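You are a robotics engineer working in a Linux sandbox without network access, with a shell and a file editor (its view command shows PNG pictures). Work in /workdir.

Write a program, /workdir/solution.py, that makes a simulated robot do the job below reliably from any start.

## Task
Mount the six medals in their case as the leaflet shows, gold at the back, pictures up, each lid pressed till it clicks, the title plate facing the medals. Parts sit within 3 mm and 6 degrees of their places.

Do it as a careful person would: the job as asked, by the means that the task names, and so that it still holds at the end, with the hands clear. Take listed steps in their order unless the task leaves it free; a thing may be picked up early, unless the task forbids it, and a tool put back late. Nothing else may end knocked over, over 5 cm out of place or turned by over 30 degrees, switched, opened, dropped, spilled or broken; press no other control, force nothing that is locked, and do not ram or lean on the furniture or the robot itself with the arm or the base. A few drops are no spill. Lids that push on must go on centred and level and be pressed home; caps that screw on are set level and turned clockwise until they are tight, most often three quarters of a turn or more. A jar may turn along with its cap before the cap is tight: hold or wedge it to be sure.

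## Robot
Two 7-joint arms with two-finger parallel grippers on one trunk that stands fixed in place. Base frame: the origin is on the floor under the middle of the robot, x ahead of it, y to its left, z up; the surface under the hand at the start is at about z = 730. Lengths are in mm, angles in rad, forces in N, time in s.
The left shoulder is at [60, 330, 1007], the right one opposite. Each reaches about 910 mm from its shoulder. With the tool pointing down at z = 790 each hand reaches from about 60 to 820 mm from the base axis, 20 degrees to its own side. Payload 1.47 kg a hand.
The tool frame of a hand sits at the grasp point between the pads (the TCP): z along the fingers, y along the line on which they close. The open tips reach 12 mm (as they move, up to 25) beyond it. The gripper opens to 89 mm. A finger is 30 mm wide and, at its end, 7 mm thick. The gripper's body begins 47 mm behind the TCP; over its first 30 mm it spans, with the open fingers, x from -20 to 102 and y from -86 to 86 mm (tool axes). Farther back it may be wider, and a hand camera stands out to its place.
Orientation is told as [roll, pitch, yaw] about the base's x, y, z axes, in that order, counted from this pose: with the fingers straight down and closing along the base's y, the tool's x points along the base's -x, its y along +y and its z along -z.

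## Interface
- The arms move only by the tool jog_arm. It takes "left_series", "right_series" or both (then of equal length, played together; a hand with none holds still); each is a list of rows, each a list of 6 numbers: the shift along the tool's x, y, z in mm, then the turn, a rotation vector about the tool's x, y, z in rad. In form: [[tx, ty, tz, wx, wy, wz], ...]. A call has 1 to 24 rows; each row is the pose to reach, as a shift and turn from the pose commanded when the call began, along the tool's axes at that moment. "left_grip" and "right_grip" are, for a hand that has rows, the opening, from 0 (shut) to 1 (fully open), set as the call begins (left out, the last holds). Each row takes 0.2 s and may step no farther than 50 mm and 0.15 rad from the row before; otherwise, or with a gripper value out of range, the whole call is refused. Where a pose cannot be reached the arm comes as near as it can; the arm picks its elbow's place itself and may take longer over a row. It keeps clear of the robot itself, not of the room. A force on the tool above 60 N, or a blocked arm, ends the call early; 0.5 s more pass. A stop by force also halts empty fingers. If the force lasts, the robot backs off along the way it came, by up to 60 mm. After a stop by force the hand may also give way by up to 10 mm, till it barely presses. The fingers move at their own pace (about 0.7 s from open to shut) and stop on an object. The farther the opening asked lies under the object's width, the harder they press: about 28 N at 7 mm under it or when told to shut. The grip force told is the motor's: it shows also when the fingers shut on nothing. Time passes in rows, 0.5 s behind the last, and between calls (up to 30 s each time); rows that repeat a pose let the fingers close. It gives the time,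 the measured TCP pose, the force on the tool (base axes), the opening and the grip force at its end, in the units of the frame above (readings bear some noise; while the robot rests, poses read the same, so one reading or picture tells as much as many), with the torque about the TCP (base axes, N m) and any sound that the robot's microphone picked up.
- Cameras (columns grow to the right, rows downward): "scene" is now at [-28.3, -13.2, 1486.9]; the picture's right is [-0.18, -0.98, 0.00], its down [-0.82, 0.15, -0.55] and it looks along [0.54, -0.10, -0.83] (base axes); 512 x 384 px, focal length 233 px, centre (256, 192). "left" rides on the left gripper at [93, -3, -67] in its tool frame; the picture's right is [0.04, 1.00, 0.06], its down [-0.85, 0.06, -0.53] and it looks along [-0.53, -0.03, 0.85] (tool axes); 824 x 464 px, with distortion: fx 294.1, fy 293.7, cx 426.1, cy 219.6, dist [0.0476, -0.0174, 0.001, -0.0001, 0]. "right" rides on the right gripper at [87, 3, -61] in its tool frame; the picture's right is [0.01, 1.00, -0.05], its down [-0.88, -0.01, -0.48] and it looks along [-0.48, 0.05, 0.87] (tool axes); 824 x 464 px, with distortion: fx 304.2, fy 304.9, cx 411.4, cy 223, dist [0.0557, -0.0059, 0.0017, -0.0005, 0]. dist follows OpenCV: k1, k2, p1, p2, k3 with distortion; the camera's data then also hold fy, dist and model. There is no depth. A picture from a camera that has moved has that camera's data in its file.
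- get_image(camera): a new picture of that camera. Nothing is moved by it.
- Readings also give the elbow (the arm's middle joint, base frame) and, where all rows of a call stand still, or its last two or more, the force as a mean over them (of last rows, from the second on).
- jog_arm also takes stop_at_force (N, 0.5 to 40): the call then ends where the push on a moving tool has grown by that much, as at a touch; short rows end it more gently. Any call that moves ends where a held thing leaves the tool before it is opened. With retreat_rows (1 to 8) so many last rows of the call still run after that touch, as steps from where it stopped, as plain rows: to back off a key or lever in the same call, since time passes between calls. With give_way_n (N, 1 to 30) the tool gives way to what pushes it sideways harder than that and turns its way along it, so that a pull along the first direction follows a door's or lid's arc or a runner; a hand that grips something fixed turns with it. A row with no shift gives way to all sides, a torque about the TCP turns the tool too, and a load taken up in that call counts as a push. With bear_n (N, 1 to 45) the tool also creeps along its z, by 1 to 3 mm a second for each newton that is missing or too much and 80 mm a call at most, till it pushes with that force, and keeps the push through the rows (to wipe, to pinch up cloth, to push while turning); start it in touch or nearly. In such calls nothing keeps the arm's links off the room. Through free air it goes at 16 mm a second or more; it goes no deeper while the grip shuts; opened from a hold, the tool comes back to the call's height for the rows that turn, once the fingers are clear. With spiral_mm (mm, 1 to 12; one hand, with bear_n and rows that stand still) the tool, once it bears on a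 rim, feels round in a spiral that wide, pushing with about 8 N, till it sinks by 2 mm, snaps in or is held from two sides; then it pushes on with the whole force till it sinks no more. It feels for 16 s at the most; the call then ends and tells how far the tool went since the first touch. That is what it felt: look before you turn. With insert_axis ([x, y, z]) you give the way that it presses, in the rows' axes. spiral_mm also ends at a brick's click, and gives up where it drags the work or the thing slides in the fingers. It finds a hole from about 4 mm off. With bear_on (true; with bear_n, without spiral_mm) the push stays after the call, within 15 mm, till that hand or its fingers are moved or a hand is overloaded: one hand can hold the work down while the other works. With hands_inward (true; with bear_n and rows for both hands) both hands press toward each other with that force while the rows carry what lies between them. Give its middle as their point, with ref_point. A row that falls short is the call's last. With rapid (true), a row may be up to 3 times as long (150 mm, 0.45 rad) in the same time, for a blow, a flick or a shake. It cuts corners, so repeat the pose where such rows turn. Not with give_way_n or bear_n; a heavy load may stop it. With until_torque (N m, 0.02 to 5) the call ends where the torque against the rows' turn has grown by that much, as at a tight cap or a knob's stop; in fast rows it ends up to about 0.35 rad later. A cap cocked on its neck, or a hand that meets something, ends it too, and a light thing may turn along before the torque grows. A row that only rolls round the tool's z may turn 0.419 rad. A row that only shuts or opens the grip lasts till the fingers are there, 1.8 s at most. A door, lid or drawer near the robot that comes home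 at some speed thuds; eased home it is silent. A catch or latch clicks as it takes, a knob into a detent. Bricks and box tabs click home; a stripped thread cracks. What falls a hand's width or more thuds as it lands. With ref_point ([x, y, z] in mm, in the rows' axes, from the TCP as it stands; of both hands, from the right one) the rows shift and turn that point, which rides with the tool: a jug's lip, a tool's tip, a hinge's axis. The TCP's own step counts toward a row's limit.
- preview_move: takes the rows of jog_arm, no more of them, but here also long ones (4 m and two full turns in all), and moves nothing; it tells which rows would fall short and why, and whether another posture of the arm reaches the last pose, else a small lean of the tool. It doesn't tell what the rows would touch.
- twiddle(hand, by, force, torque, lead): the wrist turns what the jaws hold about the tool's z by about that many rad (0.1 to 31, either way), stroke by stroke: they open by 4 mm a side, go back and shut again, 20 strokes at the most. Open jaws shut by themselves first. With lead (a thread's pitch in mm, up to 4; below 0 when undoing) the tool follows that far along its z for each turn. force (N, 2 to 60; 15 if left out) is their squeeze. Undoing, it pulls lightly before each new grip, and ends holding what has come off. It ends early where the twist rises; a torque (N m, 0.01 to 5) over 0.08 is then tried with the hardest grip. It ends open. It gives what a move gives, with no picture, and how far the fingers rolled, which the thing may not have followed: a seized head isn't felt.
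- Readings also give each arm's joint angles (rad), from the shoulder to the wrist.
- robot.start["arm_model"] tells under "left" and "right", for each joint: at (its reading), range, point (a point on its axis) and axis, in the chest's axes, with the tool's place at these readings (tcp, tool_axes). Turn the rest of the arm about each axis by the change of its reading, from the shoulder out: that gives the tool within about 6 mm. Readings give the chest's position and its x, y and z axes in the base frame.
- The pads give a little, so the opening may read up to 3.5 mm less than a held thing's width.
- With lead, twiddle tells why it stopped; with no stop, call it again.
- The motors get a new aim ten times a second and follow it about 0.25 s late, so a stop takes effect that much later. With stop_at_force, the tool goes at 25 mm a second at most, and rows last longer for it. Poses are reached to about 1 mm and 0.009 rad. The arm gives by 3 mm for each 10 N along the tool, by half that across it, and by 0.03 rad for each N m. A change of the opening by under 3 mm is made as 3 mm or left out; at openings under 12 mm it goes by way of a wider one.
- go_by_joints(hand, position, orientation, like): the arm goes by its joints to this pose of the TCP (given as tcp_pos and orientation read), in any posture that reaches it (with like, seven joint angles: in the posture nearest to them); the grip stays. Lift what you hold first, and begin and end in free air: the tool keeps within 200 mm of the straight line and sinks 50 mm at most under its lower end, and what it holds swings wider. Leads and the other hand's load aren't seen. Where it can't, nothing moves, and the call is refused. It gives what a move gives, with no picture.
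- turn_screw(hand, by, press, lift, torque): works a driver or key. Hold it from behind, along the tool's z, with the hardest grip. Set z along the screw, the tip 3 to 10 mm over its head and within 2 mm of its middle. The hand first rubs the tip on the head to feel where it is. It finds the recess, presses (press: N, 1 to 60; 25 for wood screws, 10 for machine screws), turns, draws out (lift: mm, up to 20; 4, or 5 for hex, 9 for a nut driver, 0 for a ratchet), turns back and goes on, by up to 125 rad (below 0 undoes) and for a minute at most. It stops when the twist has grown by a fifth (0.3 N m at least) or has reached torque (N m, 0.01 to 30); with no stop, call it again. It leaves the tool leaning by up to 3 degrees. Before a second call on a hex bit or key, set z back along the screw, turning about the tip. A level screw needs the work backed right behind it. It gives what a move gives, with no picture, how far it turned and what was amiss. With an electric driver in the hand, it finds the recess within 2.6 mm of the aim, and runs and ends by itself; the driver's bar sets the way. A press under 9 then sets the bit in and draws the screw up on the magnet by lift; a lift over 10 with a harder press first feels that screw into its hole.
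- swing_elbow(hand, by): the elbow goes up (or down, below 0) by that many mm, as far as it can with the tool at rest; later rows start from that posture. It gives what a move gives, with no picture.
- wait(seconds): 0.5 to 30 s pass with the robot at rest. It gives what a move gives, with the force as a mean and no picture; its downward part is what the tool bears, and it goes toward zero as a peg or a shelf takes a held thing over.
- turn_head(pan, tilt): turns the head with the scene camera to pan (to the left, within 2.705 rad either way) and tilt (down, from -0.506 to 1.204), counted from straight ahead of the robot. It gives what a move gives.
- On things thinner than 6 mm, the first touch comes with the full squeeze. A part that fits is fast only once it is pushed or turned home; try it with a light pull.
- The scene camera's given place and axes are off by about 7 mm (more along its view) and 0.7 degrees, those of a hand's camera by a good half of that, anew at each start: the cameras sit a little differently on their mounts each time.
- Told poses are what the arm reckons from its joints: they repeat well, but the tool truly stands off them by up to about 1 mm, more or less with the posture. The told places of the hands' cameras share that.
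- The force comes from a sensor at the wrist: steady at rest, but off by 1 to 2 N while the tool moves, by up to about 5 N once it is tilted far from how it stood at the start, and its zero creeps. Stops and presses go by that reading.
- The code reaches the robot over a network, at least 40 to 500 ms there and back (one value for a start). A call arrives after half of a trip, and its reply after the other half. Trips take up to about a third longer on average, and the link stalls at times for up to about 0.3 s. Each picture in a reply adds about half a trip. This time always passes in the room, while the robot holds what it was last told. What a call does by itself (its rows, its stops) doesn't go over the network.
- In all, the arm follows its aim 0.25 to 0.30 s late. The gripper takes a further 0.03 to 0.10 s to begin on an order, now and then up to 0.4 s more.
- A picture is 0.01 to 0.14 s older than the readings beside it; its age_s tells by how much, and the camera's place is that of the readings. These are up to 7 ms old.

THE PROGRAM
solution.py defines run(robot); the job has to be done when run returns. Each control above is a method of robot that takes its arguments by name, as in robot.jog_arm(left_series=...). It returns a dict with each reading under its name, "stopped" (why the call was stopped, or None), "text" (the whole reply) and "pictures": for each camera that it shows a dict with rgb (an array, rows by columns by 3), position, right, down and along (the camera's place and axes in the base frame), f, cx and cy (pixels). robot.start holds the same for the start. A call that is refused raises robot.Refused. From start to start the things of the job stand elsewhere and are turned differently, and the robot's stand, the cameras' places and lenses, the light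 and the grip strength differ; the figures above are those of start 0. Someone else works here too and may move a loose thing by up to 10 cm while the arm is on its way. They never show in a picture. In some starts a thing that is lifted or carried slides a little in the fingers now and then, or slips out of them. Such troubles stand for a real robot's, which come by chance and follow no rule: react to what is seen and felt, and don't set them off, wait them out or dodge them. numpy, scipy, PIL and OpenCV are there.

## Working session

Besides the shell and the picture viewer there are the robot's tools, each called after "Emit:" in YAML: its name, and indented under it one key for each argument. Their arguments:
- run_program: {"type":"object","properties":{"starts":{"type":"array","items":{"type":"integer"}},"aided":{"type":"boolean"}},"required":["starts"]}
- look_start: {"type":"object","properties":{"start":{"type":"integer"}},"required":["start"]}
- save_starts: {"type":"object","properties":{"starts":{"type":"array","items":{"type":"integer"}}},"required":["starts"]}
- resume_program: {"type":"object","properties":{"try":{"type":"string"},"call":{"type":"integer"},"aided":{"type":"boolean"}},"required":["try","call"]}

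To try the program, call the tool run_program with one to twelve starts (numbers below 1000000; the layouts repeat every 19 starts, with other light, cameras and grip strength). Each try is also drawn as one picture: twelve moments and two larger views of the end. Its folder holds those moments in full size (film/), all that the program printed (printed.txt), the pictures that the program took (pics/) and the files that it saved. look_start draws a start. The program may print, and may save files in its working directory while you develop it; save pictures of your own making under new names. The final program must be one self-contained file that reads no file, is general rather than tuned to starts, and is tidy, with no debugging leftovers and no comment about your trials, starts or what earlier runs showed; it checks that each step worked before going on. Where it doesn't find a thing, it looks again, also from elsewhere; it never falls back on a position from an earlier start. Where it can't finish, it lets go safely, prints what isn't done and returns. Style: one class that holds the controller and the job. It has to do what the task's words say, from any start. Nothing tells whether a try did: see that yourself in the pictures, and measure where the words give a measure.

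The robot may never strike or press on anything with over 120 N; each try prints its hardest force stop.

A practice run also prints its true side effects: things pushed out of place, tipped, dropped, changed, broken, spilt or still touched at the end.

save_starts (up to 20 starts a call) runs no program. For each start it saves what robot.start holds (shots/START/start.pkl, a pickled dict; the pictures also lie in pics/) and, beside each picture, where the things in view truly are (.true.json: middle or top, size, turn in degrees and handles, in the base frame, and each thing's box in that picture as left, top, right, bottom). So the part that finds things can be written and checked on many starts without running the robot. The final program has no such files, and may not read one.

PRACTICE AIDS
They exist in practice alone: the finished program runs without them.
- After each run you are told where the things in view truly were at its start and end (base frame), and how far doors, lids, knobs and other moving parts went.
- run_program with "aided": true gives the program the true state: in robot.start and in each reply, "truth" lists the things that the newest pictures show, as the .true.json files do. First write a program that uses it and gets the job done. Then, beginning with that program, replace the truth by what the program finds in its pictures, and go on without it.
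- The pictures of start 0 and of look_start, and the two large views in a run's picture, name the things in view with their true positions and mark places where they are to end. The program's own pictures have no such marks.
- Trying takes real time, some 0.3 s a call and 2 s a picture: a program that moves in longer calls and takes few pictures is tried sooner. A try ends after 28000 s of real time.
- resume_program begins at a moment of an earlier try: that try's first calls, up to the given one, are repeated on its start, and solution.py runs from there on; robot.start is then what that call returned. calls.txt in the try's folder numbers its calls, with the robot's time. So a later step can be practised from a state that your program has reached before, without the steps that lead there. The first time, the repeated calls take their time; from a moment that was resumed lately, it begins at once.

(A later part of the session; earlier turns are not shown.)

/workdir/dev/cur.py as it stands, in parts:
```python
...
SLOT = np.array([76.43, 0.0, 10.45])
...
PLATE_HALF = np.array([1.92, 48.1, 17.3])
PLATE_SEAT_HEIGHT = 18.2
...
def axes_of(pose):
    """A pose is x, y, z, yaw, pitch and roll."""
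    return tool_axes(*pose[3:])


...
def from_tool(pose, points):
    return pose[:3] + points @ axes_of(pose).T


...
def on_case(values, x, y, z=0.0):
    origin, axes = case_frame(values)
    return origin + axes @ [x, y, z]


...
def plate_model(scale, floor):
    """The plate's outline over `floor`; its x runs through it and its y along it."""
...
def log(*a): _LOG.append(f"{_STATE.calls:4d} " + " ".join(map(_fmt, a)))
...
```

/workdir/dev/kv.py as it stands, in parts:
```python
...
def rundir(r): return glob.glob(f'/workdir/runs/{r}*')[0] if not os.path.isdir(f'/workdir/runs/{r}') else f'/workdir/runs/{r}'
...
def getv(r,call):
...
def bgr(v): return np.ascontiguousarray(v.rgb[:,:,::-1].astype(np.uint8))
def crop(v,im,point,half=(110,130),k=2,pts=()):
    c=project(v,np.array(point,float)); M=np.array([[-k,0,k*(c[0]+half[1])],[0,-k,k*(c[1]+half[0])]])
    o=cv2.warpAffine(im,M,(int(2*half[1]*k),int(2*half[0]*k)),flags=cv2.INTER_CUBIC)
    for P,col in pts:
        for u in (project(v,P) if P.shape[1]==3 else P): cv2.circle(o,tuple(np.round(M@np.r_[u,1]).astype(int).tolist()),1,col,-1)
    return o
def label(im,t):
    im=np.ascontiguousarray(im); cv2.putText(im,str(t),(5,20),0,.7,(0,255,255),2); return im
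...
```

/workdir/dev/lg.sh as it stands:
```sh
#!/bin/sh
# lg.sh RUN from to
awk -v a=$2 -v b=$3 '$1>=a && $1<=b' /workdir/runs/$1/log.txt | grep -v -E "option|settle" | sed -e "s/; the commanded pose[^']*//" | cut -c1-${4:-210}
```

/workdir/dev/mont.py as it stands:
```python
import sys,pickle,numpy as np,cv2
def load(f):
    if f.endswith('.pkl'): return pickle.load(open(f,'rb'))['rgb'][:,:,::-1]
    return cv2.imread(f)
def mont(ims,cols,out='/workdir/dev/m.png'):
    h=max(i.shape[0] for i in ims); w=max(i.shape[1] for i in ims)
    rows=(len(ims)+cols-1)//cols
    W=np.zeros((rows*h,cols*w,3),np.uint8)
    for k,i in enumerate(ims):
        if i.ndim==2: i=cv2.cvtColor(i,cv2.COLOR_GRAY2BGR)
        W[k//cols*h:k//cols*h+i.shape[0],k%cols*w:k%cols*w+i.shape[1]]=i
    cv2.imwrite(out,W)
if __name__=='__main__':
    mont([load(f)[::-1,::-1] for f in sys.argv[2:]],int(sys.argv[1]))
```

```bash
cd /workdir/dev; cat > t25.py <<'E'
from kv import *
ims=[]
for s,c in ((0,475),(4,504),(17,515),(18,599)):
    v,j,h=getv(f'010_start{s}',c); P,_,_,vis=plate_model(j.scale,j.mat+12)(j.plate,v)
    ims.append(label(crop(v,bgr(v),j.plate[:3],(90,80),2.2,[(P[vis][::2],(255,0,255))]),s))
for s,c in ((0,508),(4,537),(17,544),(12,478)):
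    v,j,h=getv(f'010_start{s}',c); seat=np.r_[on_case(j.case, SLOT[0], 0.0, PLATE_SEAT_HEIGHT), 0.0, 0.0, j.case[3] + np.pi]; P,_,_,vis=plate_model(j.scale,seat[2]-6)(seat,v)
    ims.append(label(crop(v,bgr(v),seat[:3],(60,88),2,[(P[vis][::2],(255,0,255))]),s))
mont(ims,4)
E
python3 t25.py; ./lg.sh 010_start14 510 535 150; ./lg.sh 010_start14 590 604 150; ./lg.sh 010_start17 515 541 150 | grep -v case
```

```text
 510 pick plate left [510.77 -26.70 794.62 1.845 0.450 0.000] [743.92 13.17 822.59 1.690 0.450 0.000] 0.00 [-0.28 -1.03 0.00 0.000 -0.002 0.003] 0.74
 512   gripped 3.90 18.50 [-0.5, 0.7, 2.2] [0.02 -0.27 0.38 -0.001 -0.001 -0.002]
 513       TRUE title plate [511.0, -29.0, 785.0] 106.00 0
 514       TRUE title plate [744.0, 11.0, 806.0] 97.00 0
 515   held plate [0.26 -0.07 -0.08 -0.041 0.000 -0.001] 0.49
 515   case [0.00 -0.51 1.26 -0.005 0.000 -0.002 0.001] 0.86
 516       TRUE title plate [744.0, 10.0, 800.0] 97.00 2
 517       TRUE title plate [745.0, 11.0, 797.0] 97.00 2
 517   landed plate [-0.36 -0.12 -1.25 -0.000 0.002 0.003] [0.3, 0.2, -0.1] [0.04, 0.03, -0.02]
 519   held plate [-0.09 2.92 1.36 -0.077 0.000 0.000] 0.59
 519   case [0.02 0.28 1.35 -0.001 0.000 -0.001 0.001] 0.88
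 520       TRUE title plate [744.0, 13.0, 798.0] 97.00 7
 521       TRUE title plate [744.0, 13.0, 795.0] 97.00 7
 521   landed plate [0.23 0.95 -1.50 -0.003 -0.001 0.002] [0.7, -1.1, -0.6] [0.02, 0.04, -0.03]
 522       TRUE title plate [744.0, 14.0, 805.0] 97.00 7
 523   held plate [-0.17 0.11 0.32 0.003 0.000 0.001] 0.65
 523   case [0.04 0.26 1.14 0.001 0.000 -0.001 0.000] 0.92
 525       TRUE title plate [743.0, 13.0, 792.0] 97.00 7
 525   landed plate [0.95 2.04 1.55 -0.001 -0.005 0.003] [1.5, -2.4, 0.6] [-0.01, 0.0, -0.03]
 527   held plate [-0.08 0.53 0.74 0.003 -0.000 0.000] 0.59
 527   case [-0.01 0.02 1.12 0.001 0.000 -0.002 0.000] 0.91
 528       TRUE title plate [744.0, 15.0, 800.0] 96.00 6
 528   landed plate [-0.21 0.14 -7.20 0.004 0.011 -0.003] [0.5, -0.1, 1.2] [0.14, 0.04, -0.03]
 529       TRUE title plate [744.0, 16.0, 810.0] 96.00 6
 530   held plate [-0.07 0.50 0.83 0.002 -0.000 0.000] 0.74
 530   case [0.02 0.18 1.07 -0.000 0.000 -0.001 0.001] 0.88
 531   landed plate [-0.48 0.46 -7.88 0.001 0.008 -0.005] [0.2, 0.1, 1.4] [0.14, 0.05, -0.02]
 533   held plate [0.07 1.03 6.31 0.157 0.000 -0.000] 0.53
 533   case [0.00 0.03 1.07 0.000 0.000 -0.001 0.000] 0.91
 534       TRUE title plate [743.0, 17.0, 793.0] 97.00 3
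 535   landed plate [0.06 0.53 -5.93 0.002 0.004 0.004] [0.7, 0.0, 1.5] [0.08, 0.02, -0.03]
 590 pick plate left [510.98 -26.41 794.82 1.843 0.450 0.000] [744.47 13.18 822.42 1.687 0.450 0.000] 0.00 [0.19 -0.18 0.00 0.000 0.000 0.006] 0.77
 592   gripped 3.90 18.50 [0.4, 0.1, 1.2] [-0.16 0.09 -0.12 0.008 0.002 0.002]
 595   held plate [0.11 0.28 0.32 -0.019 0.000 0.000] 0.60
 595   case [-0.62 -0.06 0.10 -0.001 0.000 -0.000 0.000] 0.84
 597       TRUE title plate [744.0, 11.0, 794.0] 96.00 1
 597   landed plate [0.19 0.46 0.71 0.001 0.004 -0.002] [0.2, 0.4, -0.3] [0.02, 0.03, -0.01]
 599   held plate [0.25 0.31 1.35 0.035 -0.000 -0.001] 0.34
 599   case [-0.01 0.06 0.11 -0.000 0.000 -0.001 0.000] 0.85
 601       TRUE title plate [744.0, 11.0, 786.0] 96.00 1
 601   landed plate [0.18 0.31 8.52 -0.000 -0.002 -0.004] [0.6, 0.2, 1.3] [0.09, 0.04, -0.02]
 602   pushed plate [0.08 0.21 9.22 -0.000 -0.001 -0.003] [0.5, 0.5, 1.3]
 515 pick plate right [431.93 -40.27 787.79 -1.833 0.000 0.000] [677.35 -46.22 815.53 -1.576 0.000 0.000] 0.00 [-1.21 2.59 0.00 0.000 -0.005 -0.030] 0
 517   gripped 4.00 26.00 [0.4, -0.9, 0.2] [0.19 0.48 0.01 -0.001 0.002 0.002]
 518       TRUE title plate [431.0, -40.0, 783.0] 73.00 0
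 519       TRUE title plate [677.0, -49.0, 805.0] 89.00 0
 520   held plate [-0.07 1.40 1.43 -0.070 0.000 -0.000] 0.49
 521       TRUE title plate [678.0, -47.0, 795.0] 90.00 4
 522       TRUE title plate [678.0, -47.0, 789.0] 90.00 4
 522   landed plate [0.22 -0.44 2.27 -0.004 0.001 -0.000] [0.9, -0.2, 0.6] [0.02, 0.11, -0.01]
 523       TRUE title plate [678.0, -47.0, 799.0] 90.00 4
 524   held plate [-0.05 -1.10 0.58 -0.064 -0.000 -0.000] 0.63
 525       TRUE title plate [678.0, -48.0, 795.0] 90.00 8
 526       TRUE title plate [678.0, -48.0, 789.0] 90.00 8
 526   landed plate [-0.51 -0.19 1.64 -0.003 -0.006 0.002] [0.4, -0.4, 0.4] [0.12, 0.09, -0.01]
 527       TRUE title plate [678.0, -49.0, 799.0] 90.00 8
 528   held plate [0.08 -0.88 -0.79 -0.026 -0.000 0.000] 0.39
 530   landed plate [-0.09 -0.70 1.47 0.003 0.003 0.002] [-0.3, -0.7, -0.1] [0.14, 0.04, 0.0]
 532   held plate [0.34 1.68 -1.66 0.028 -0.000 0.002] 0.64
 534   landed plate [-0.02 -0.12 4.86 -0.004 -0.007 -0.007] [-0.6, -0.7, -0.2] [0.15, -0.02, -0.01]
 535   pushed plate [-0.12 -0.42 4.86 -0.004 -0.007 -0.007] [-0.5, -0.6, 0.3]
 537   held plate [0.10 1.09 -1.12 0.061 0.000 0.001] 0.49
 539       TRUE title plate [678.0, -45.0, 785.0] 90.00 3
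 539   landed plate [-0.41 -0.62 8.62 0.001 -0.002 0.005] [0.0, -0.6, 0.6] [0.15, 0.05, 0.0]
 540   pushed plate [-0.41 -0.62 8.72 -0.003 -0.001 0.004] [-0.6, -1.1, 1.0]
```

View /workdir/dev/m.png

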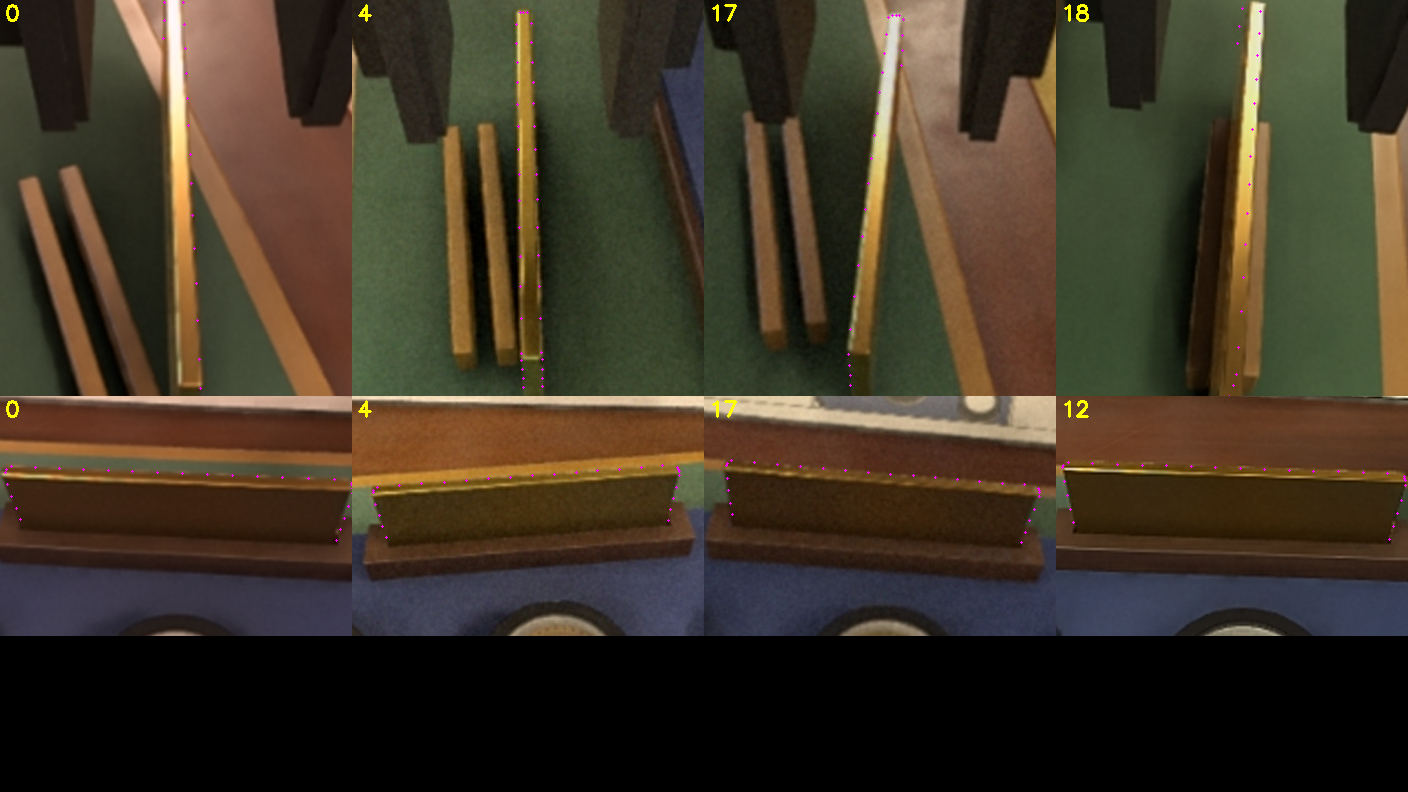

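```bash
cd /workdir/dev && cat > t25.py <<'E'
from kv import *
import re
ims=[]
for s in (0,2,4,8,11,12,13,14,15,17,18):
    r=f'010_start{s}'; L=open(rundir(r)+'/log.txt').read().split('\n')
    l=[l for l in L if 'held plate' in l][0]; c=int(l.split()[0]); print(s,l[18:],[x.split('[')[1][:17] for x in L if 'landed plate' in x][:3])
    v,j,h=getv(r,c); H=j.held; A=axes_of(v.pose)@H.axes; cen=from_tool(v.pose,H.centre)
    side=np.sign((v.eye-cen)@A[:,1]); C=cen+(np.array([[a,side,b] for a in(1,-1) for b in (1,-1)])*PLATE_HALF*j.scale)@A.T
    ims.append(label(crop(v,bgr(v),C.mean(0),(60,28),4,[(C,(255,0,255))]),s))
mont(ims,6)
E
python3 t25.py
```

```text
0 [-0.26 0.79 -1.81 -0.017 0.000 -0.001] 0.92 ['0.04 -0.02 10.15 ']
2 [0.10 -0.68 -0.20 -0.011 -0.000 -0.000] 0.66 ['-0.25 0.08 8.48 -']
4 [-0.12 0.83 -0.10 -0.011 -0.000 0.000] 0.47 ['-0.05 0.22 9.47 0']
8 [-0.10 0.10 -1.15 -0.036 -0.000 0.001] 0.73 ['-0.64 -0.46 9.14 ']
11 [-0.14 0.94 0.23 0.002 0.000 -0.001] 0.73 ['-0.08 0.17 10.50 ']
12 [-0.17 0.72 0.80 0.006 0.000 0.001] 0.50 ['-0.71 -0.21 9.28 ']
13 [0.11 -4.92 0.04 0.051 -0.000 0.000] 0.38 ['-0.03 0.72 1.90 0', '0.20 0.47 9.13 -0']
14 [0.26 -0.07 -0.08 -0.041 0.000 -0.001] 0.49 ['-0.36 -0.12 -1.25', '0.23 0.95 -1.50 -', '0.95 2.04 1.55 -0']
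15 [-0.16 2.62 -0.32 0.018 0.000 0.000] 0.46 ['-0.13 0.44 1.18 0', '-0.41 0.30 8.61 0']
17 [-0.07 1.40 1.43 -0.070 0.000 -0.000] 0.49 ['0.22 -0.44 2.27 -', '-0.51 -0.19 1.64 ', '-0.09 -0.70 1.47 ']
18 [-0.06 -1.24 -0.44 -0.003 0.000 0.000] 0.87 ['-0.25 -0.82 0.60 ', '-0.38 0.60 10.12 ']
```

View /workdir/dev/m.png

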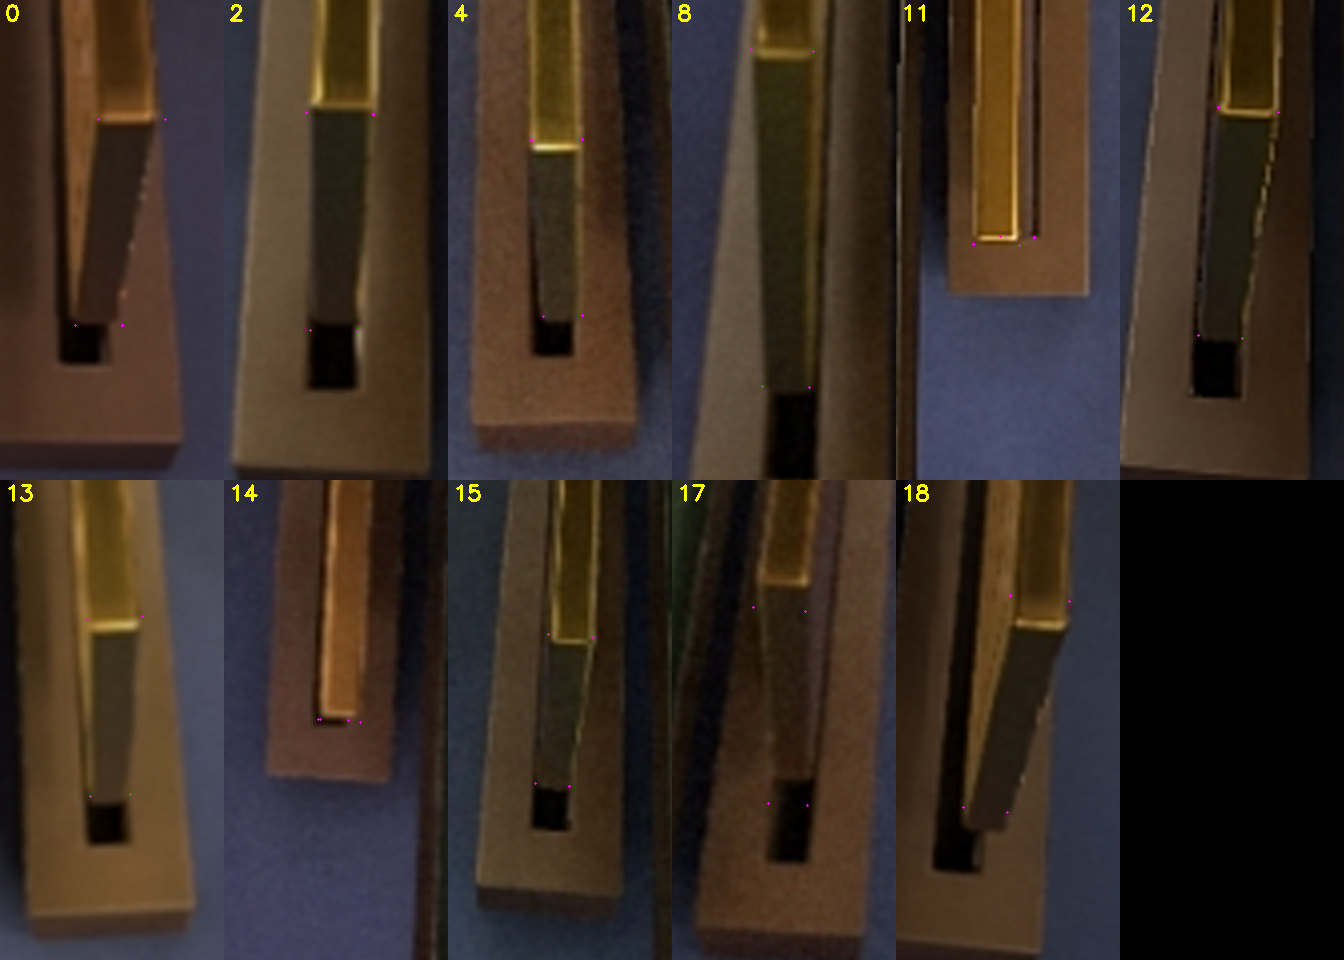

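```bash
cd /workdir/dev && cat > st.py <<'E'
"""st.py RUN: outliers and statistics of a batch"""
import sys,glob,re,numpy as np
np.set_printoptions(suppress=True,precision=2,linewidth=200)
num=lambda s:[float(x) for x in re.findall(r'-?\d+\.\d+',s)]
S={}
for d in sorted(glob.glob(f'/workdir/runs/{sys.argv[1]}_*'),key=lambda d:int(d.split('start')[1])):
    s=d.split('start')[1]; kind=None; out=[]
    for l in open(d+'/log.txt'):
        w=l.split()
        if len(w)<2: continue
        if w[1]=='inspect':
            kind=w[2]; m=re.search(r'score=([\d.]+)',l)
            if m: S.setdefault('inspect '+kind,[]).append([float(m[1])])
        k='medal' if kind in('gold','silver') else kind
        if w[1]=='held' and w[2]!='plate':
            v=num(l); S.setdefault('held '+k,[]).append(v)
            if abs(v[0])>1.3 or abs(v[2])>1.3 or np.hypot(v[3],v[4])>.07 or v[6]<.6: out.append(f'{w[0]} held {k} {v[0]},{v[2]} tilt {np.hypot(v[3],v[4]):.2f} s{v[6]}')
        if w[1]=='seated?': S.setdefault('seated '+k,[]).append(num(l))
        if w[1]=='landed' and w[2]!='plate': v=num(l); S.setdefault('landed '+k,[]).append(v[:4])
        if w[1]=='felt': S.setdefault('felt',[]).append(num(l))
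        if w[1]=='gripped' and len(num(l))==8: S.setdefault('gripped '+k,[]).append(num(l)[:2])
        if w[1]=='case': S.setdefault('case',[]).append(num(l))
        if w[1]=='pressed' and 'True' in l: S.setdefault('click',[]).append([float(w[2])])
        if w[1] in('TROUBLE','NOT'): out.append(' '.join(w)[:75])
    print(s,'; '.join(out))
if len(sys.argv)>2:
    for k in sorted(S): a=np.array(S[k]); print(k,len(a),'lo',np.percentile(a,2,0),'hi',np.percentile(a,98,0))
E
python3 st.py 010 1
```

```text
0 66 TROUBLE a part was not where it had been seen; 403 held lid 1.37,-0.48 tilt 0.01 s0.91; 475 TROUBLE the title plate was no longer where it had been
2 111 TROUBLE the fingers did not come down beside a part; 131 TROUBLE the fingers did not come down beside a part
4 350 held lid 1.39,-0.64 tilt 0.00 s0.93; 397 held lid 1.73,-0.36 tilt 0.01 s0.94; 504 TROUBLE the title plate was no longer where it had been; 567 TROUBLE the title plate's lettering could not be made out; 604 TROUBLE the title plate was not found; 645 TROUBLE the title plate's lettering could not be made out; 686 TROUBLE the title plate's lettering could not be made out; 723 TROUBLE the title plate was not found
8 422 held lid 1.5,-0.24 tilt 0.00 s0.87
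11 361 TROUBLE the fingers did not come down beside a part; 436 TROUBLE in insert ove; 436 TROUBLE stopped in row 9 (right hand): the held thing left the tool; th; 459 held lid 0.3,1.45 tilt 0.00 s0.9; 486 held lid -0.15,1.9 tilt 0.01 s0.94
12 315 held lid 0.92,1.87 tilt 0.00 s0.93
13 371 TROUBLE a part was not where it had been seen; 399 NOT SEATED; 406 NOT SEATED; 413 NOT SEATED
14 153 TROUBLE in insert ove; 322 TROUBLE a part was not where it had been seen; 369 held lid 1.55,-0.2 tilt 0.00 s0.93; 566 TROUBLE the title plate did not go into its slot
15 127 TROUBLE a part was not where it had been seen; 537 TROUBLE the title plate was not found; 574 TROUBLE the title plate was not found; 611 TROUBLE the title plate was not found; 648 TROUBLE the title plate was not found; 685 TROUBLE the title plate was not found; 722 TROUBLE the title plate was not found
16 168 TROUBLE a part was not where it had been seen; 177 TROUBLE none known capsule; 195 TROUBLE none known capsule; 213 TROUBLE none known capsule; 231 TROUBLE none known capsule; 249 TROUBLE none known capsule; 267 TROUBLE none known capsule; 285 TROUBLE none known capsule; 303 TROUBLE none known capsule; 321 TROUBLE none known capsule; 339 TROUBLE none known capsule; 357 TROUBLE none known capsule; 375 TROUBLE none known capsule; 393 TROUBLE none known capsule; 411 TROUBLE none known capsule; 435 TROUBLE a part was not where it had been seen; 444 TROUBLE none known capsule; 462 TROUBLE none known capsule; 480 TROUBLE none known capsule
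17 326 TROUBLE a part was not where it had been seen; 489 held lid 1.31,0.02 tilt 0.01 s0.93; 572 TROUBLE the title plate was not found; 609 TROUBLE the title plate was not found; 646 TROUBLE the title plate was not found; 683 TROUBLE the title plate was not found; 720 TROUBLE the title plate was not found; 757 TROUBLE the title plate was not found
18 159 TROUBLE none known capsule; 187 TROUBLE the fingers did not come down beside a part; 204 TROUBLE the fingers did not come down beside a part; 221 TROUBLE the fingers did not come down beside a part; 238 TROUBLE the fingers did not come down beside a part; 425 TROUBLE in insert move; 425 TROUBLE stopped in row 8 (left hand): the held thing left the tool; the; 531 held lid 1.16,1.71 tilt 0.00 s0.91
case 271 lo [-0.92 -0.64 -0.76 -0.01  0.   -0.   -0.    0.74] hi [1.   0.62 1.32 0.   0.   0.   0.   0.96]
click 66 lo [12.] hi [45.]
felt 219 lo [  -0.64    0.     -1.17 1058.04] hi [   5.52    8.85    5.87 1298.  ]
gripped capsule 78 lo [-1.05 16.36] hi [ 0.06 27.74]
gripped lid 71 lo [-1.07 16.74] hi [ 0.12 27.92]
gripped medal 68 lo [-0.64 15.94] hi [ 0.43 27.83]
held capsule 70 lo [-0.91 -0.14 -0.8  -0.01 -0.01 -0.12  0.73] hi [0.59 0.31 0.81 0.01 0.02 0.09 0.94]
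held lid 67 lo [-0.44 -0.19 -0.69 -0.01 -0.01 -0.12  0.86] hi [1.53 0.32 1.82 0.01 0.01 0.09 0.97]
held medal 66 lo [-0.62 -0.2  -0.68 -0.03 -0.02 -0.06  0.72] hi [0.51 0.3  0.53 0.04 0.03 0.03 0.92]
inspect capsule 85 lo [0.78] hi [0.94]
inspect gold 34 lo [0.84] hi [0.94]
inspect lid 73 lo [0.87] hi [0.97]
inspect silver 34 lo [0.85] hi [0.94]
landed capsule 70 lo [-0.75 -0.5   1.13 -0.39] hi [0.56 0.57 3.16 0.49]
landed lid 69 lo [-0.78 -0.81 -0.7  -3.8 ] hi [0.25 0.66 3.52 0.49]
landed medal 66 lo [-0.86 -0.69 -4.57 -0.39] hi [ 0.22  0.83 -2.08  0.55]
seated capsule 71 lo [-0.87 -0.63 -0.58  0.    0.   -0.12  0.9 ] hi [0.59 0.65 0.91 0.   0.01 0.09 0.98]
seated lid 69 lo [ 0.1  -0.63  0.12 -0.02 -0.18 -0.12  0.49] hi [ 1.81  0.72  2.1   0.06 -0.    0.09  0.95]
seated medal 66 lo [-0.42 -0.93 -1.38 -0.03 -0.01 -0.05  0.87] hi [1.79 1.35 0.18 0.03 0.02 0.05 0.95]
```

```bash
cd /workdir/dev && cat p1_vision.py | sed -n 1,400p
```

```text
"""Mounts six medals in their case: capsules, gold, silver, lids, title plate.

Lengths are in mm and angles in rad. The set's measures are given for scale 1;
the scale itself, all heights and the cameras' errors are measured in each run.
"""
from contextlib import suppress
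from itertools import product
from types import SimpleNamespace

import cv2
import numpy as np
from scipy.ndimage import gaussian_filter1d, maximum_filter
from scipy.optimize import least_squares
from scipy.spatial.transform import Rotation

# The robot.
SIDE = {"left": 1, "right": -1}
FINGERS_DOWN = np.diag([-1.0, 1.0, -1.0])
UP = np.array([0.0, 0.0, 1.0])
FULL_OPENING = 88.8
FINGER_HALF_WIDTH = 15.5
SHOULDER = np.array([60.0, 330.0, 1007.0])
TOOL_LENGTH = 247.0
WRIST_OFFSET = 76.0
ARM_REACH = 638.0
WRIST_RANGE = (0.3, 5.6)
ELBOW_UP = [-1.93, 0.88, 2.18, 2.22, -0.68, 1.54, -2.34]

# The case. Its frame lies in the middle of its top, x toward the slot.
CASE_HALF = np.array([90.0, 120.0])
CASE_HEIGHT = 17.3
HOLE_DEPTH = 4.8
HOLE_X = {"gold": 25.15, "silver": -48.35}
HOLE_Y = (75.4, -3.93, -77.44)
HOLE_RADIUS = (27.21, 23.37, 19.54)
SLOT = np.array([76.43, 0.0, 10.45])
BLOCK_HALF_LENGTH = 55.5

# The mat on which the set is laid out, measured from the case's place on it.
MAT_OUTLINE = np.array([[-188.0, -424.0], [139.0, 424.0]])
MAT_THICKNESS = 12.0
PEDESTALS = [(-118.0, side * y) for side in (1, -1) for y in (193.0, 275.0, 357.0)]
PEDESTAL_HEIGHT = 8.6
RAILS = [(-145.5, y) for y in (-28.0, -14.0, 0.0, 14.0, 28.0)]

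# The parts; sizes are counted from large to small.
SIZES = ("large", "medium", "small")
METALS = ("gold", "silver")
CAPSULE_RADIUS = (26.9, 23.05, 19.2)
MEDAL_RADIUS = (21.15, 17.3, 13.45)
HEIGHT = {"capsule": 12.5, "lid": 7.8, "gold": 3.85, "silver": 3.85}
SHOULDER_HEIGHT = 7.7
SEAT_HEIGHT = {"capsule": 0.0, "lid": 7.7, "gold": 6.6, "silver": 6.6}
PLATE_HALF = np.array([1.92, 48.1, 17.3])
PLATE_SEAT_HEIGHT = 18.2
HOLES = tuple(product(METALS, range(3)))

# How far a held part stands out below the finger tips.
PROTRUSION = {"capsule": 2.4, "lid": 0.0, "gold": -2.6, "silver": -2.6, "plate": 16.0}

# The medals' pictures, upright: lighthouse, harbour and mountains.
TONES = "#*+-:."
PICTURES = """\
           :-:--:                        ::::::                        ::::::
        **-:::-::---                  ::::::::::::                  ::::::::::::
      ..::::::::::::--              ....::::::::::::              ...::--:.:::::::
     :....:::::::::::--            ......::::::::::::            .....:::...:::::::
    -::*++*-::::::::::::          ::::::::::::::::::::          :::::::::...::::::::
   --::----::::::::::::::        ::::::::::::::::::::::        :::::::::.....::::::::
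  ::--::..::::::::::::::::      ::::::::::::::::::::::::      :-::::::::......::::::::
  ::::::..::::::::::::::-:      ::::::::::::::::::::::::      :::::::::--:..-:::::::::
 :::::::..:::::::::::---:::    :::::::::::::::::::::::::.    :::::::::-++-.:++-::::::::
 :::::::..::::::::------:::    :::*-:-:::::-::::::::::::.    ::::::::-++++--+++-:::::::
 :::::::..:::::::::----::::    +++#*-*-:-:+#-::::::::::..    ::::::::-++++++++++-::::::
:::::::----:::::::::::::::::  -**+++*#*+#+**+:::::::::::::  :::--:::-+++++++++++-:::::::
:::::::+##*:::::::::::::::::  -.:-++-++*#*+++-------------  :::++-::+++++++++++++-::---:
:::::::*##*:::::::::::::::::  :::-*++*++*++*+----------+--  ::-+++--++++++++++++++:-++-:
:::::::*##*:::::::::::::::::  :+:-*++#++#++#+-+---------:-  :-++++++++++++++++++++-++++-
:::::::-+++:::::::::::::::::  -+--*++*++*++*+++-++++---::-  :-++++++++++++++++++++++++++
:-*+:::....:::::::::::::-:::  ++++++++++++++++-:++++++-:.+  -+++++++++++++++++++++++++++
 ###*--...:-++++++++++++--+    +++++++-++++++-:.-+++++::.    ++++++++++++++++++++++++++
 ::::++...:+******+*****-:+    +--+++++++++++::.:+++++-+-    ++++++++++++++++++++++++++
 .-:.++....+***++++****+***    ++++++++++++++::.:+++++*##    ++++++++++++++++++++++++++
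  #+.**....+****+*********      ++++++++++++-:-..-++++++      ++++++++++++++++++++++++
  #+-**----*#*************      ********#*++-:-..:++++++      ++++++++++++++++++++**++
   #*###########*********        #**###*#*++::-..:+++++        +++*++++++++++**++***+
    ####*#######**++****          ++**++**+***#*+++-++          ++#*+++++*+++#*++*#*
     **##########++++++            +**++*++*#####*+++            +#*++++**+--#+--##
      ##*########***+*              *+++*+++*+**++++              #+---:+*:::#-.-#
        **########**                  ++*+++++++++                  .:+:+#:.:#+.
           ######                        ++++++                        :+#-.:
"""


# ---------------------------------------------------------------- geometry

def apart(a, b):
    """The level distance between points."""
    return np.linalg.norm(np.asarray(a)[..., :2] - np.asarray(b)[..., :2], axis=-1)


def unit(v):
    return v / np.maximum(np.linalg.norm(v, axis=-1, keepdims=True), 1e-9)


def wrapped(angle):
    return (angle + np.pi) % (2 * np.pi) - np.pi


def turned(vector):
    return cv2.Rodrigues(np.array(vector, float))[0]


def about_z(angle):
    return turned([0.0, 0.0, angle])


def tool_axes(yaw, pitch=0.0, roll=0.0):
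    return about_z(yaw) @ turned([0.0, pitch, 0.0]) @ turned([roll, 0.0, 0.0]) @ FINGERS_DOWN


def tool_angles(axes):
    return Rotation.from_matrix(axes @ FINGERS_DOWN).as_euler("xyz")[::-1]


def tip_length(opening):
    """How far the finger tips reach beyond the TCP; they swing on links."""
    return np.sqrt(55.0 ** 2 - (opening / 2 - 9.2) ** 2) - 29.7


def axes_of(pose):
    """A pose is x, y, z, yaw, pitch and roll."""
    return tool_axes(*pose[3:])


def shifted(pose, shift):
    return np.r_[pose[:3] + shift, pose[3:]]


def lifted(pose, height):
    return shifted(pose, height * UP)


def from_tool(pose, points):
    return pose[:3] + points @ axes_of(pose).T


def pose_for(point, offset, *angles):
    """The pose that brings `offset`, given in the tool's frame, to `point`."""
    return np.r_[point - tool_axes(*angles) @ offset, angles, 0.0, 0.0][:6]


def path_through(poses, step):
    """The poses with as many between them as a row's limits ask."""
    path = poses[:1]
    for pose in poses[1:]:
        change = pose - path[-1]
        count = max(np.linalg.norm(change[:3]) / step, abs(change[3:]).sum() / 0.14)
        path += list(np.linspace(path[-1], pose, int(np.ceil(count - 1e-6)) + 1)[1:])
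    return path


def tip_height(pose, opening):
    """The height of the fingers' lowest corner."""
    return pose[2] - tip_length(opening) * np.cos(pose[4]) - FINGER_HALF_WIDTH * abs(np.sin(pose[4]))


def hold_point(opening, pitch, protrusion):
    """Where a level part's underside lies in a hand that leans by `pitch`."""
    along = np.clip(-200 * pitch, -9.0, 9.0)
    corner = (FINGER_HALF_WIDTH - abs(along)) * abs(np.sin(pitch))
    drop = protrusion if protrusion < 0 else protrusion + corner
    return np.array([along, 0.0, tip_length(opening)]) - drop * UP @ tool_axes(0.0, pitch)


def bearing(hand, point):
    return np.arctan2(point[1] - hand.shoulder[1], point[0] - hand.shoulder[0])


def wrist_turn(hand, pose):
    """How far the last joint stands from the end of its travel."""
    return hand.side * (pose[3] - bearing(hand, pose))


def unwound(hand, pose):
    """The same pose with the yaw that the last joint can get to."""
    turns = np.floor((wrist_turn(hand, pose) + 0.4) / (2 * np.pi))
    return pose - [0, 0, 0, hand.side * 2 * np.pi * turns, 0, 0]


def overreach(hand, pose):
    """By how much the wrist would lie too far from the shoulder."""
    along = axes_of(pose)[:, 2]
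    to_shoulder = hand.shoulder - pose[:3] + TOOL_LENGTH * along
    axial = to_shoulder @ along
    return np.hypot(np.linalg.norm(to_shoulder - axial * along) - WRIST_OFFSET, axial) - ARM_REACH


def reaches(hand, pose):
    return (WRIST_RANGE[0] <= wrist_turn(hand, pose) <= WRIST_RANGE[1]
            and max(overreach(hand, pose), overreach(hand, lifted(pose, 40))) <= 0)


def drawn_in(hand, pose):
    """The pose, moved toward the shoulder till it is in reach."""
    inward = unit((hand.shoulder - pose[:3]) * [1, 1, 0])
    for _ in range(4):
        pose = shifted(pose, inward * max(overreach(hand, pose), 0))
    return pose


def leaning(hand, point, opening, yaw):
    """A pose with the finger tips at a point, leaning no more than the reach asks."""
    poses = [pose_for(point, hold_point(opening, pitch, 0.0), yaw, pitch) for pitch in np.arange(0.0, -0.46, -0.04)]
    return unwound(hand, min(poses, key=lambda pose: max(overreach(hand, pose), -2)))


def box(low, high):
    return np.array(list(product(*zip(low, high))), float)


def ring(count):
    """Radial and tangential unit vectors round the z axis."""
    a = (np.arange(count) + 0.5) * 2 * np.pi / count
    return np.c_[np.cos(a), np.sin(a), 0 * a], np.c_[-np.sin(a), np.cos(a), 0 * a]


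def rectangle(half, spacing):
    """Points, tangents and outward normals along a level rectangle."""
    rows = []
    for out in np.array([[1.0, 0, 0], [0, 1.0, 0], [-1.0, 0, 0], [0, -1.0, 0]]):
        along = np.cross(UP, out)
        depth, length = abs(out[:2]) @ half, abs(along[:2]) @ half
        for t in np.linspace(1.5 - length, length - 1.5, max(3, int(2 * length / spacing))):
            rows.append((out * depth + along * t, along, out))
    return tuple(np.array(rows).transpose(1, 0, 2))


# ----------------------------------------------------------------- cameras

def make_view(picture):
    u, _, vt = np.linalg.svd([picture["right"], picture["down"], picture["along"]])
    rgb = np.asarray(picture["rgb"], np.float32)
    return SimpleNamespace(
        rgb=rgb, eye=np.array(picture["position"], float), axes=u @ vt,
        focal=np.array([picture["f"], picture.get("fy", picture["f"])]),
        centre=np.array([picture["cx"], picture["cy"]]),
        dist=np.array(picture.get("dist", np.zeros(5)), float),
        free=np.pad(np.ones(np.subtract(rgb.shape[:2], 8), np.uint8), 4), layers={})


def corrected(view, error):
    """The view with its camera shifted and turned along its own axes."""
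    return SimpleNamespace(**{**vars(view), "eye": view.eye + error[:3] @ view.axes,
                              "axes": turned(error[3:6]).T @ view.axes})


def project(view, points):
    q = (points - view.eye) @ view.axes.T
    x, y = (q[..., i] / np.maximum(q[..., 2], 1.0) for i in (0, 1))
    k1, k2, p1, p2, k3 = view.dist
    r = x * x + y * y
    near = np.minimum(r, 3.6)
    gain, fade = 1 + near * (k1 + near * (k2 + near * k3)), near / np.maximum(r, 1e-9)
    bent = [x * gain + fade * (2 * p1 * x * y + p2 * (r + 2 * x * x)),
            y * gain + fade * (2 * p2 * x * y + p1 * (r + 2 * y * y))]
    return np.stack(bent, -1) * view.focal + view.centre


def sample(image, pixels, how=cv2.INTER_LINEAR):
    grid = np.clip(pixels, -100, 2000).astype(np.float32)
    if grid.ndim == 2:
        return cv2.remap(image, grid[None], None, how)[0]
    return cv2.remap(image, grid, None, how)


def in_sight(view, points):
    return sample(view.free, project(view, points), cv2.INTER_NEAREST) > 0


def without(view, *solids):
    """The view with all that these convex solids cover masked out."""
    free = view.free.copy()
    for corners in solids:
        hull = cv2.convexHull(np.round(project(view, corners)).astype(np.int32))
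        cv2.fillConvexPoly(free, hull, 0)
        cv2.polylines(free, [hull], True, 0, 5)
    return SimpleNamespace(**{**vars(view), "free": free})


def finger_solids(opening):
    """Boxes round the pads, their backs and their links, in the tool's frame."""
    y, tip = opening / 2, tip_length(opening)
    links = np.r_[box((-17, y + 1, tip - 45), (17, y + 22, tip - 38)),
                  box((-17, 8, -50), (17, 75, -49))]
    finger = [box((-16, y, tip - 45), (16, y + 7.5, tip)),
              box((-10, y, tip - 45), (10, y + 15, tip - 1)), links]
    return [corners * [1, side, 1] for corners in finger for side in (1, -1)]


def plane_grid(origin, rows, columns, half, step):
    """Points of a plane as a picture: `rows` points up in it, `columns` to its left."""
    a, b = (np.arange(int(h / step), -int(h / step) - 1, -1) * step for h in half)
    return origin + a[:, None, None] * rows + b[None, :, None] * columns


def level_grid(origin, half, step, yaw=0.0):
    axes = about_z(yaw)
    return plane_grid(origin, axes[:, 0], axes[:, 1], half, step)


def layer(view, name):
    """A picture in which things of this kind stand out as bright."""
    if name not in view.layers:
        r, g, b = cv2.split(view.rgb)
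        recipes = {
            "case": lambda: 100 * np.log((b + 12) / (np.maximum(r, g) + 12)),
            "mat": lambda: 100 * np.log((g + 12) / (0.6 * r + 0.4 * b + 12)),
            "capsule": lambda: 90 * np.log(np.minimum(np.minimum(r, 1.3 * g), 1.7 * b) + 30),
            "lid": lambda: -60 * np.log(np.maximum(np.maximum(r, g), b) + 25),
            "plate": lambda: 100 * np.log((r + 6) / (0.5 * (g + b) + 6)),
            "light": lambda: np.log((r + g) / 2 + 8)}
        view.layers[name] = recipes[name]()
    return view.layers[name]


# ------------------------------------------------------- fitting to edges

def find_edges(view, name, points, tangents, outward, reach):
    """Looks for edges within `reach` pixels of a model's points.

    With a layer's name it takes those where the layer falls off outward,
    without one any change of colour.
    """
    pixels = project(view, points)
    along = unit(project(view, points + 0.1 * tangents) - pixels)
    normal = np.c_[along[:, 1], -along[:, 0]]
    normal[((project(view, points + 0.1 * outward) - pixels) * normal).sum(1) < 0] *= -1
    steps = np.arange(-reach - 2.5, reach + 2.6, 0.5)
    lines = pixels[:, None] + steps[:, None] * normal[:, None]
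    image = layer(view, name) if name else view.rgb
    profile = sum(sample(image, lines + k * along[:, None], cv2.INTER_CUBIC) for k in (-1, 0, 1))
    slope = gaussian_filter1d(profile, 1.3 + reach / 10, axis=1, order=1) * 2 / 3
    slope = -slope if name else np.linalg.norm(slope, axis=2)
    peaks = (slope >= np.roll(slope, 1, 1)) & (slope > np.roll(slope, -1, 1)) & (abs(steps) <= reach)
    best = (peaks * slope * np.exp(-0.5 * (steps / reach) ** 2)).argmax(1).clip(1, len(steps) - 2)
    rows = np.arange(len(points))
    a, b, c = (slope[rows, best + k] for k in (-1, 0, 1))
    offset = steps[best] + np.clip(0.25 * (a - c) / np.minimum(a - 2 * b + c, -1e-6), -0.5, 0.5)
    found = pixels + offset[:, None] * normal
    free = sample(view.free, pixels, cv2.INTER_NEAREST) > 0
    return SimpleNamespace(pixels=found, normal=normal, offset=offset, free=free,
                           good=free & peaks[rows, best] & (b > 1.8))


def edge_errors(view, points, edges):
    good = edges.good
    return ((project(view, points[good]) - edges.pixels[good]) * edges.normal[good]).sum(1)


def fit(model, views, start, spread, stages):
    """Fits model(values, view) -> points, tangents, outward, visible to the views.

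    `spread` tells how far each value may stray from `start` (0 holds it) and
    `stages` lists the layers and search widths. The result's `score` is the
    share of the visible outline that lies on an edge.
    """
    start, spread = np.array(start, float), np.array(spread, float)
    values, loose = start.copy(), np.flatnonzero(spread)

    def observe(name, reach):
        found = []
        for view in views:
            *outline, visible = model(values, view)
            edges = find_edges(view, name, *outline, reach)
            edges.good &= visible
            edges.free &= visible
            found.append(edges)
        return found

    def errors(at):
        return np.concatenate([edge_errors(v, model(at, v)[0], e) for v, e in zip(views, seen)])

    for name, reach in stages:
        seen = observe(name, reach)
        base = errors(values)
        nudges = np.diag(spread * 1e-3)[loose]
        slopes = np.array([errors(values + nudge) - base for nudge in nudges]).T * 1e3
        strayed, step = (values - start)[loose] / spread[loose], np.zeros(len(loose))
        for width in reach * np.array([1.0, 0.6, 0.4, 0.25, 0.25]):
            weighted = slopes.T / (1 + ((base + slopes @ step) / width) ** 2) ** 2
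            step = -np.linalg.solve(weighted @ slopes + np.eye(len(loose)), weighted @ base + strayed)
        values[loose] += step * spread[loose]
    seen = observe(stages[-1][0], 2.5)
    hits = sum(np.exp(-0.5 * (e.offset[e.good] / 0.8) ** 2).sum() for e in seen)
    count = sum(e.free.sum() for e in seen)
    return SimpleNamespace(values=values, score=hits / max(count, 12), edges=seen)


# ---------------------------------------------------------------- the case
```

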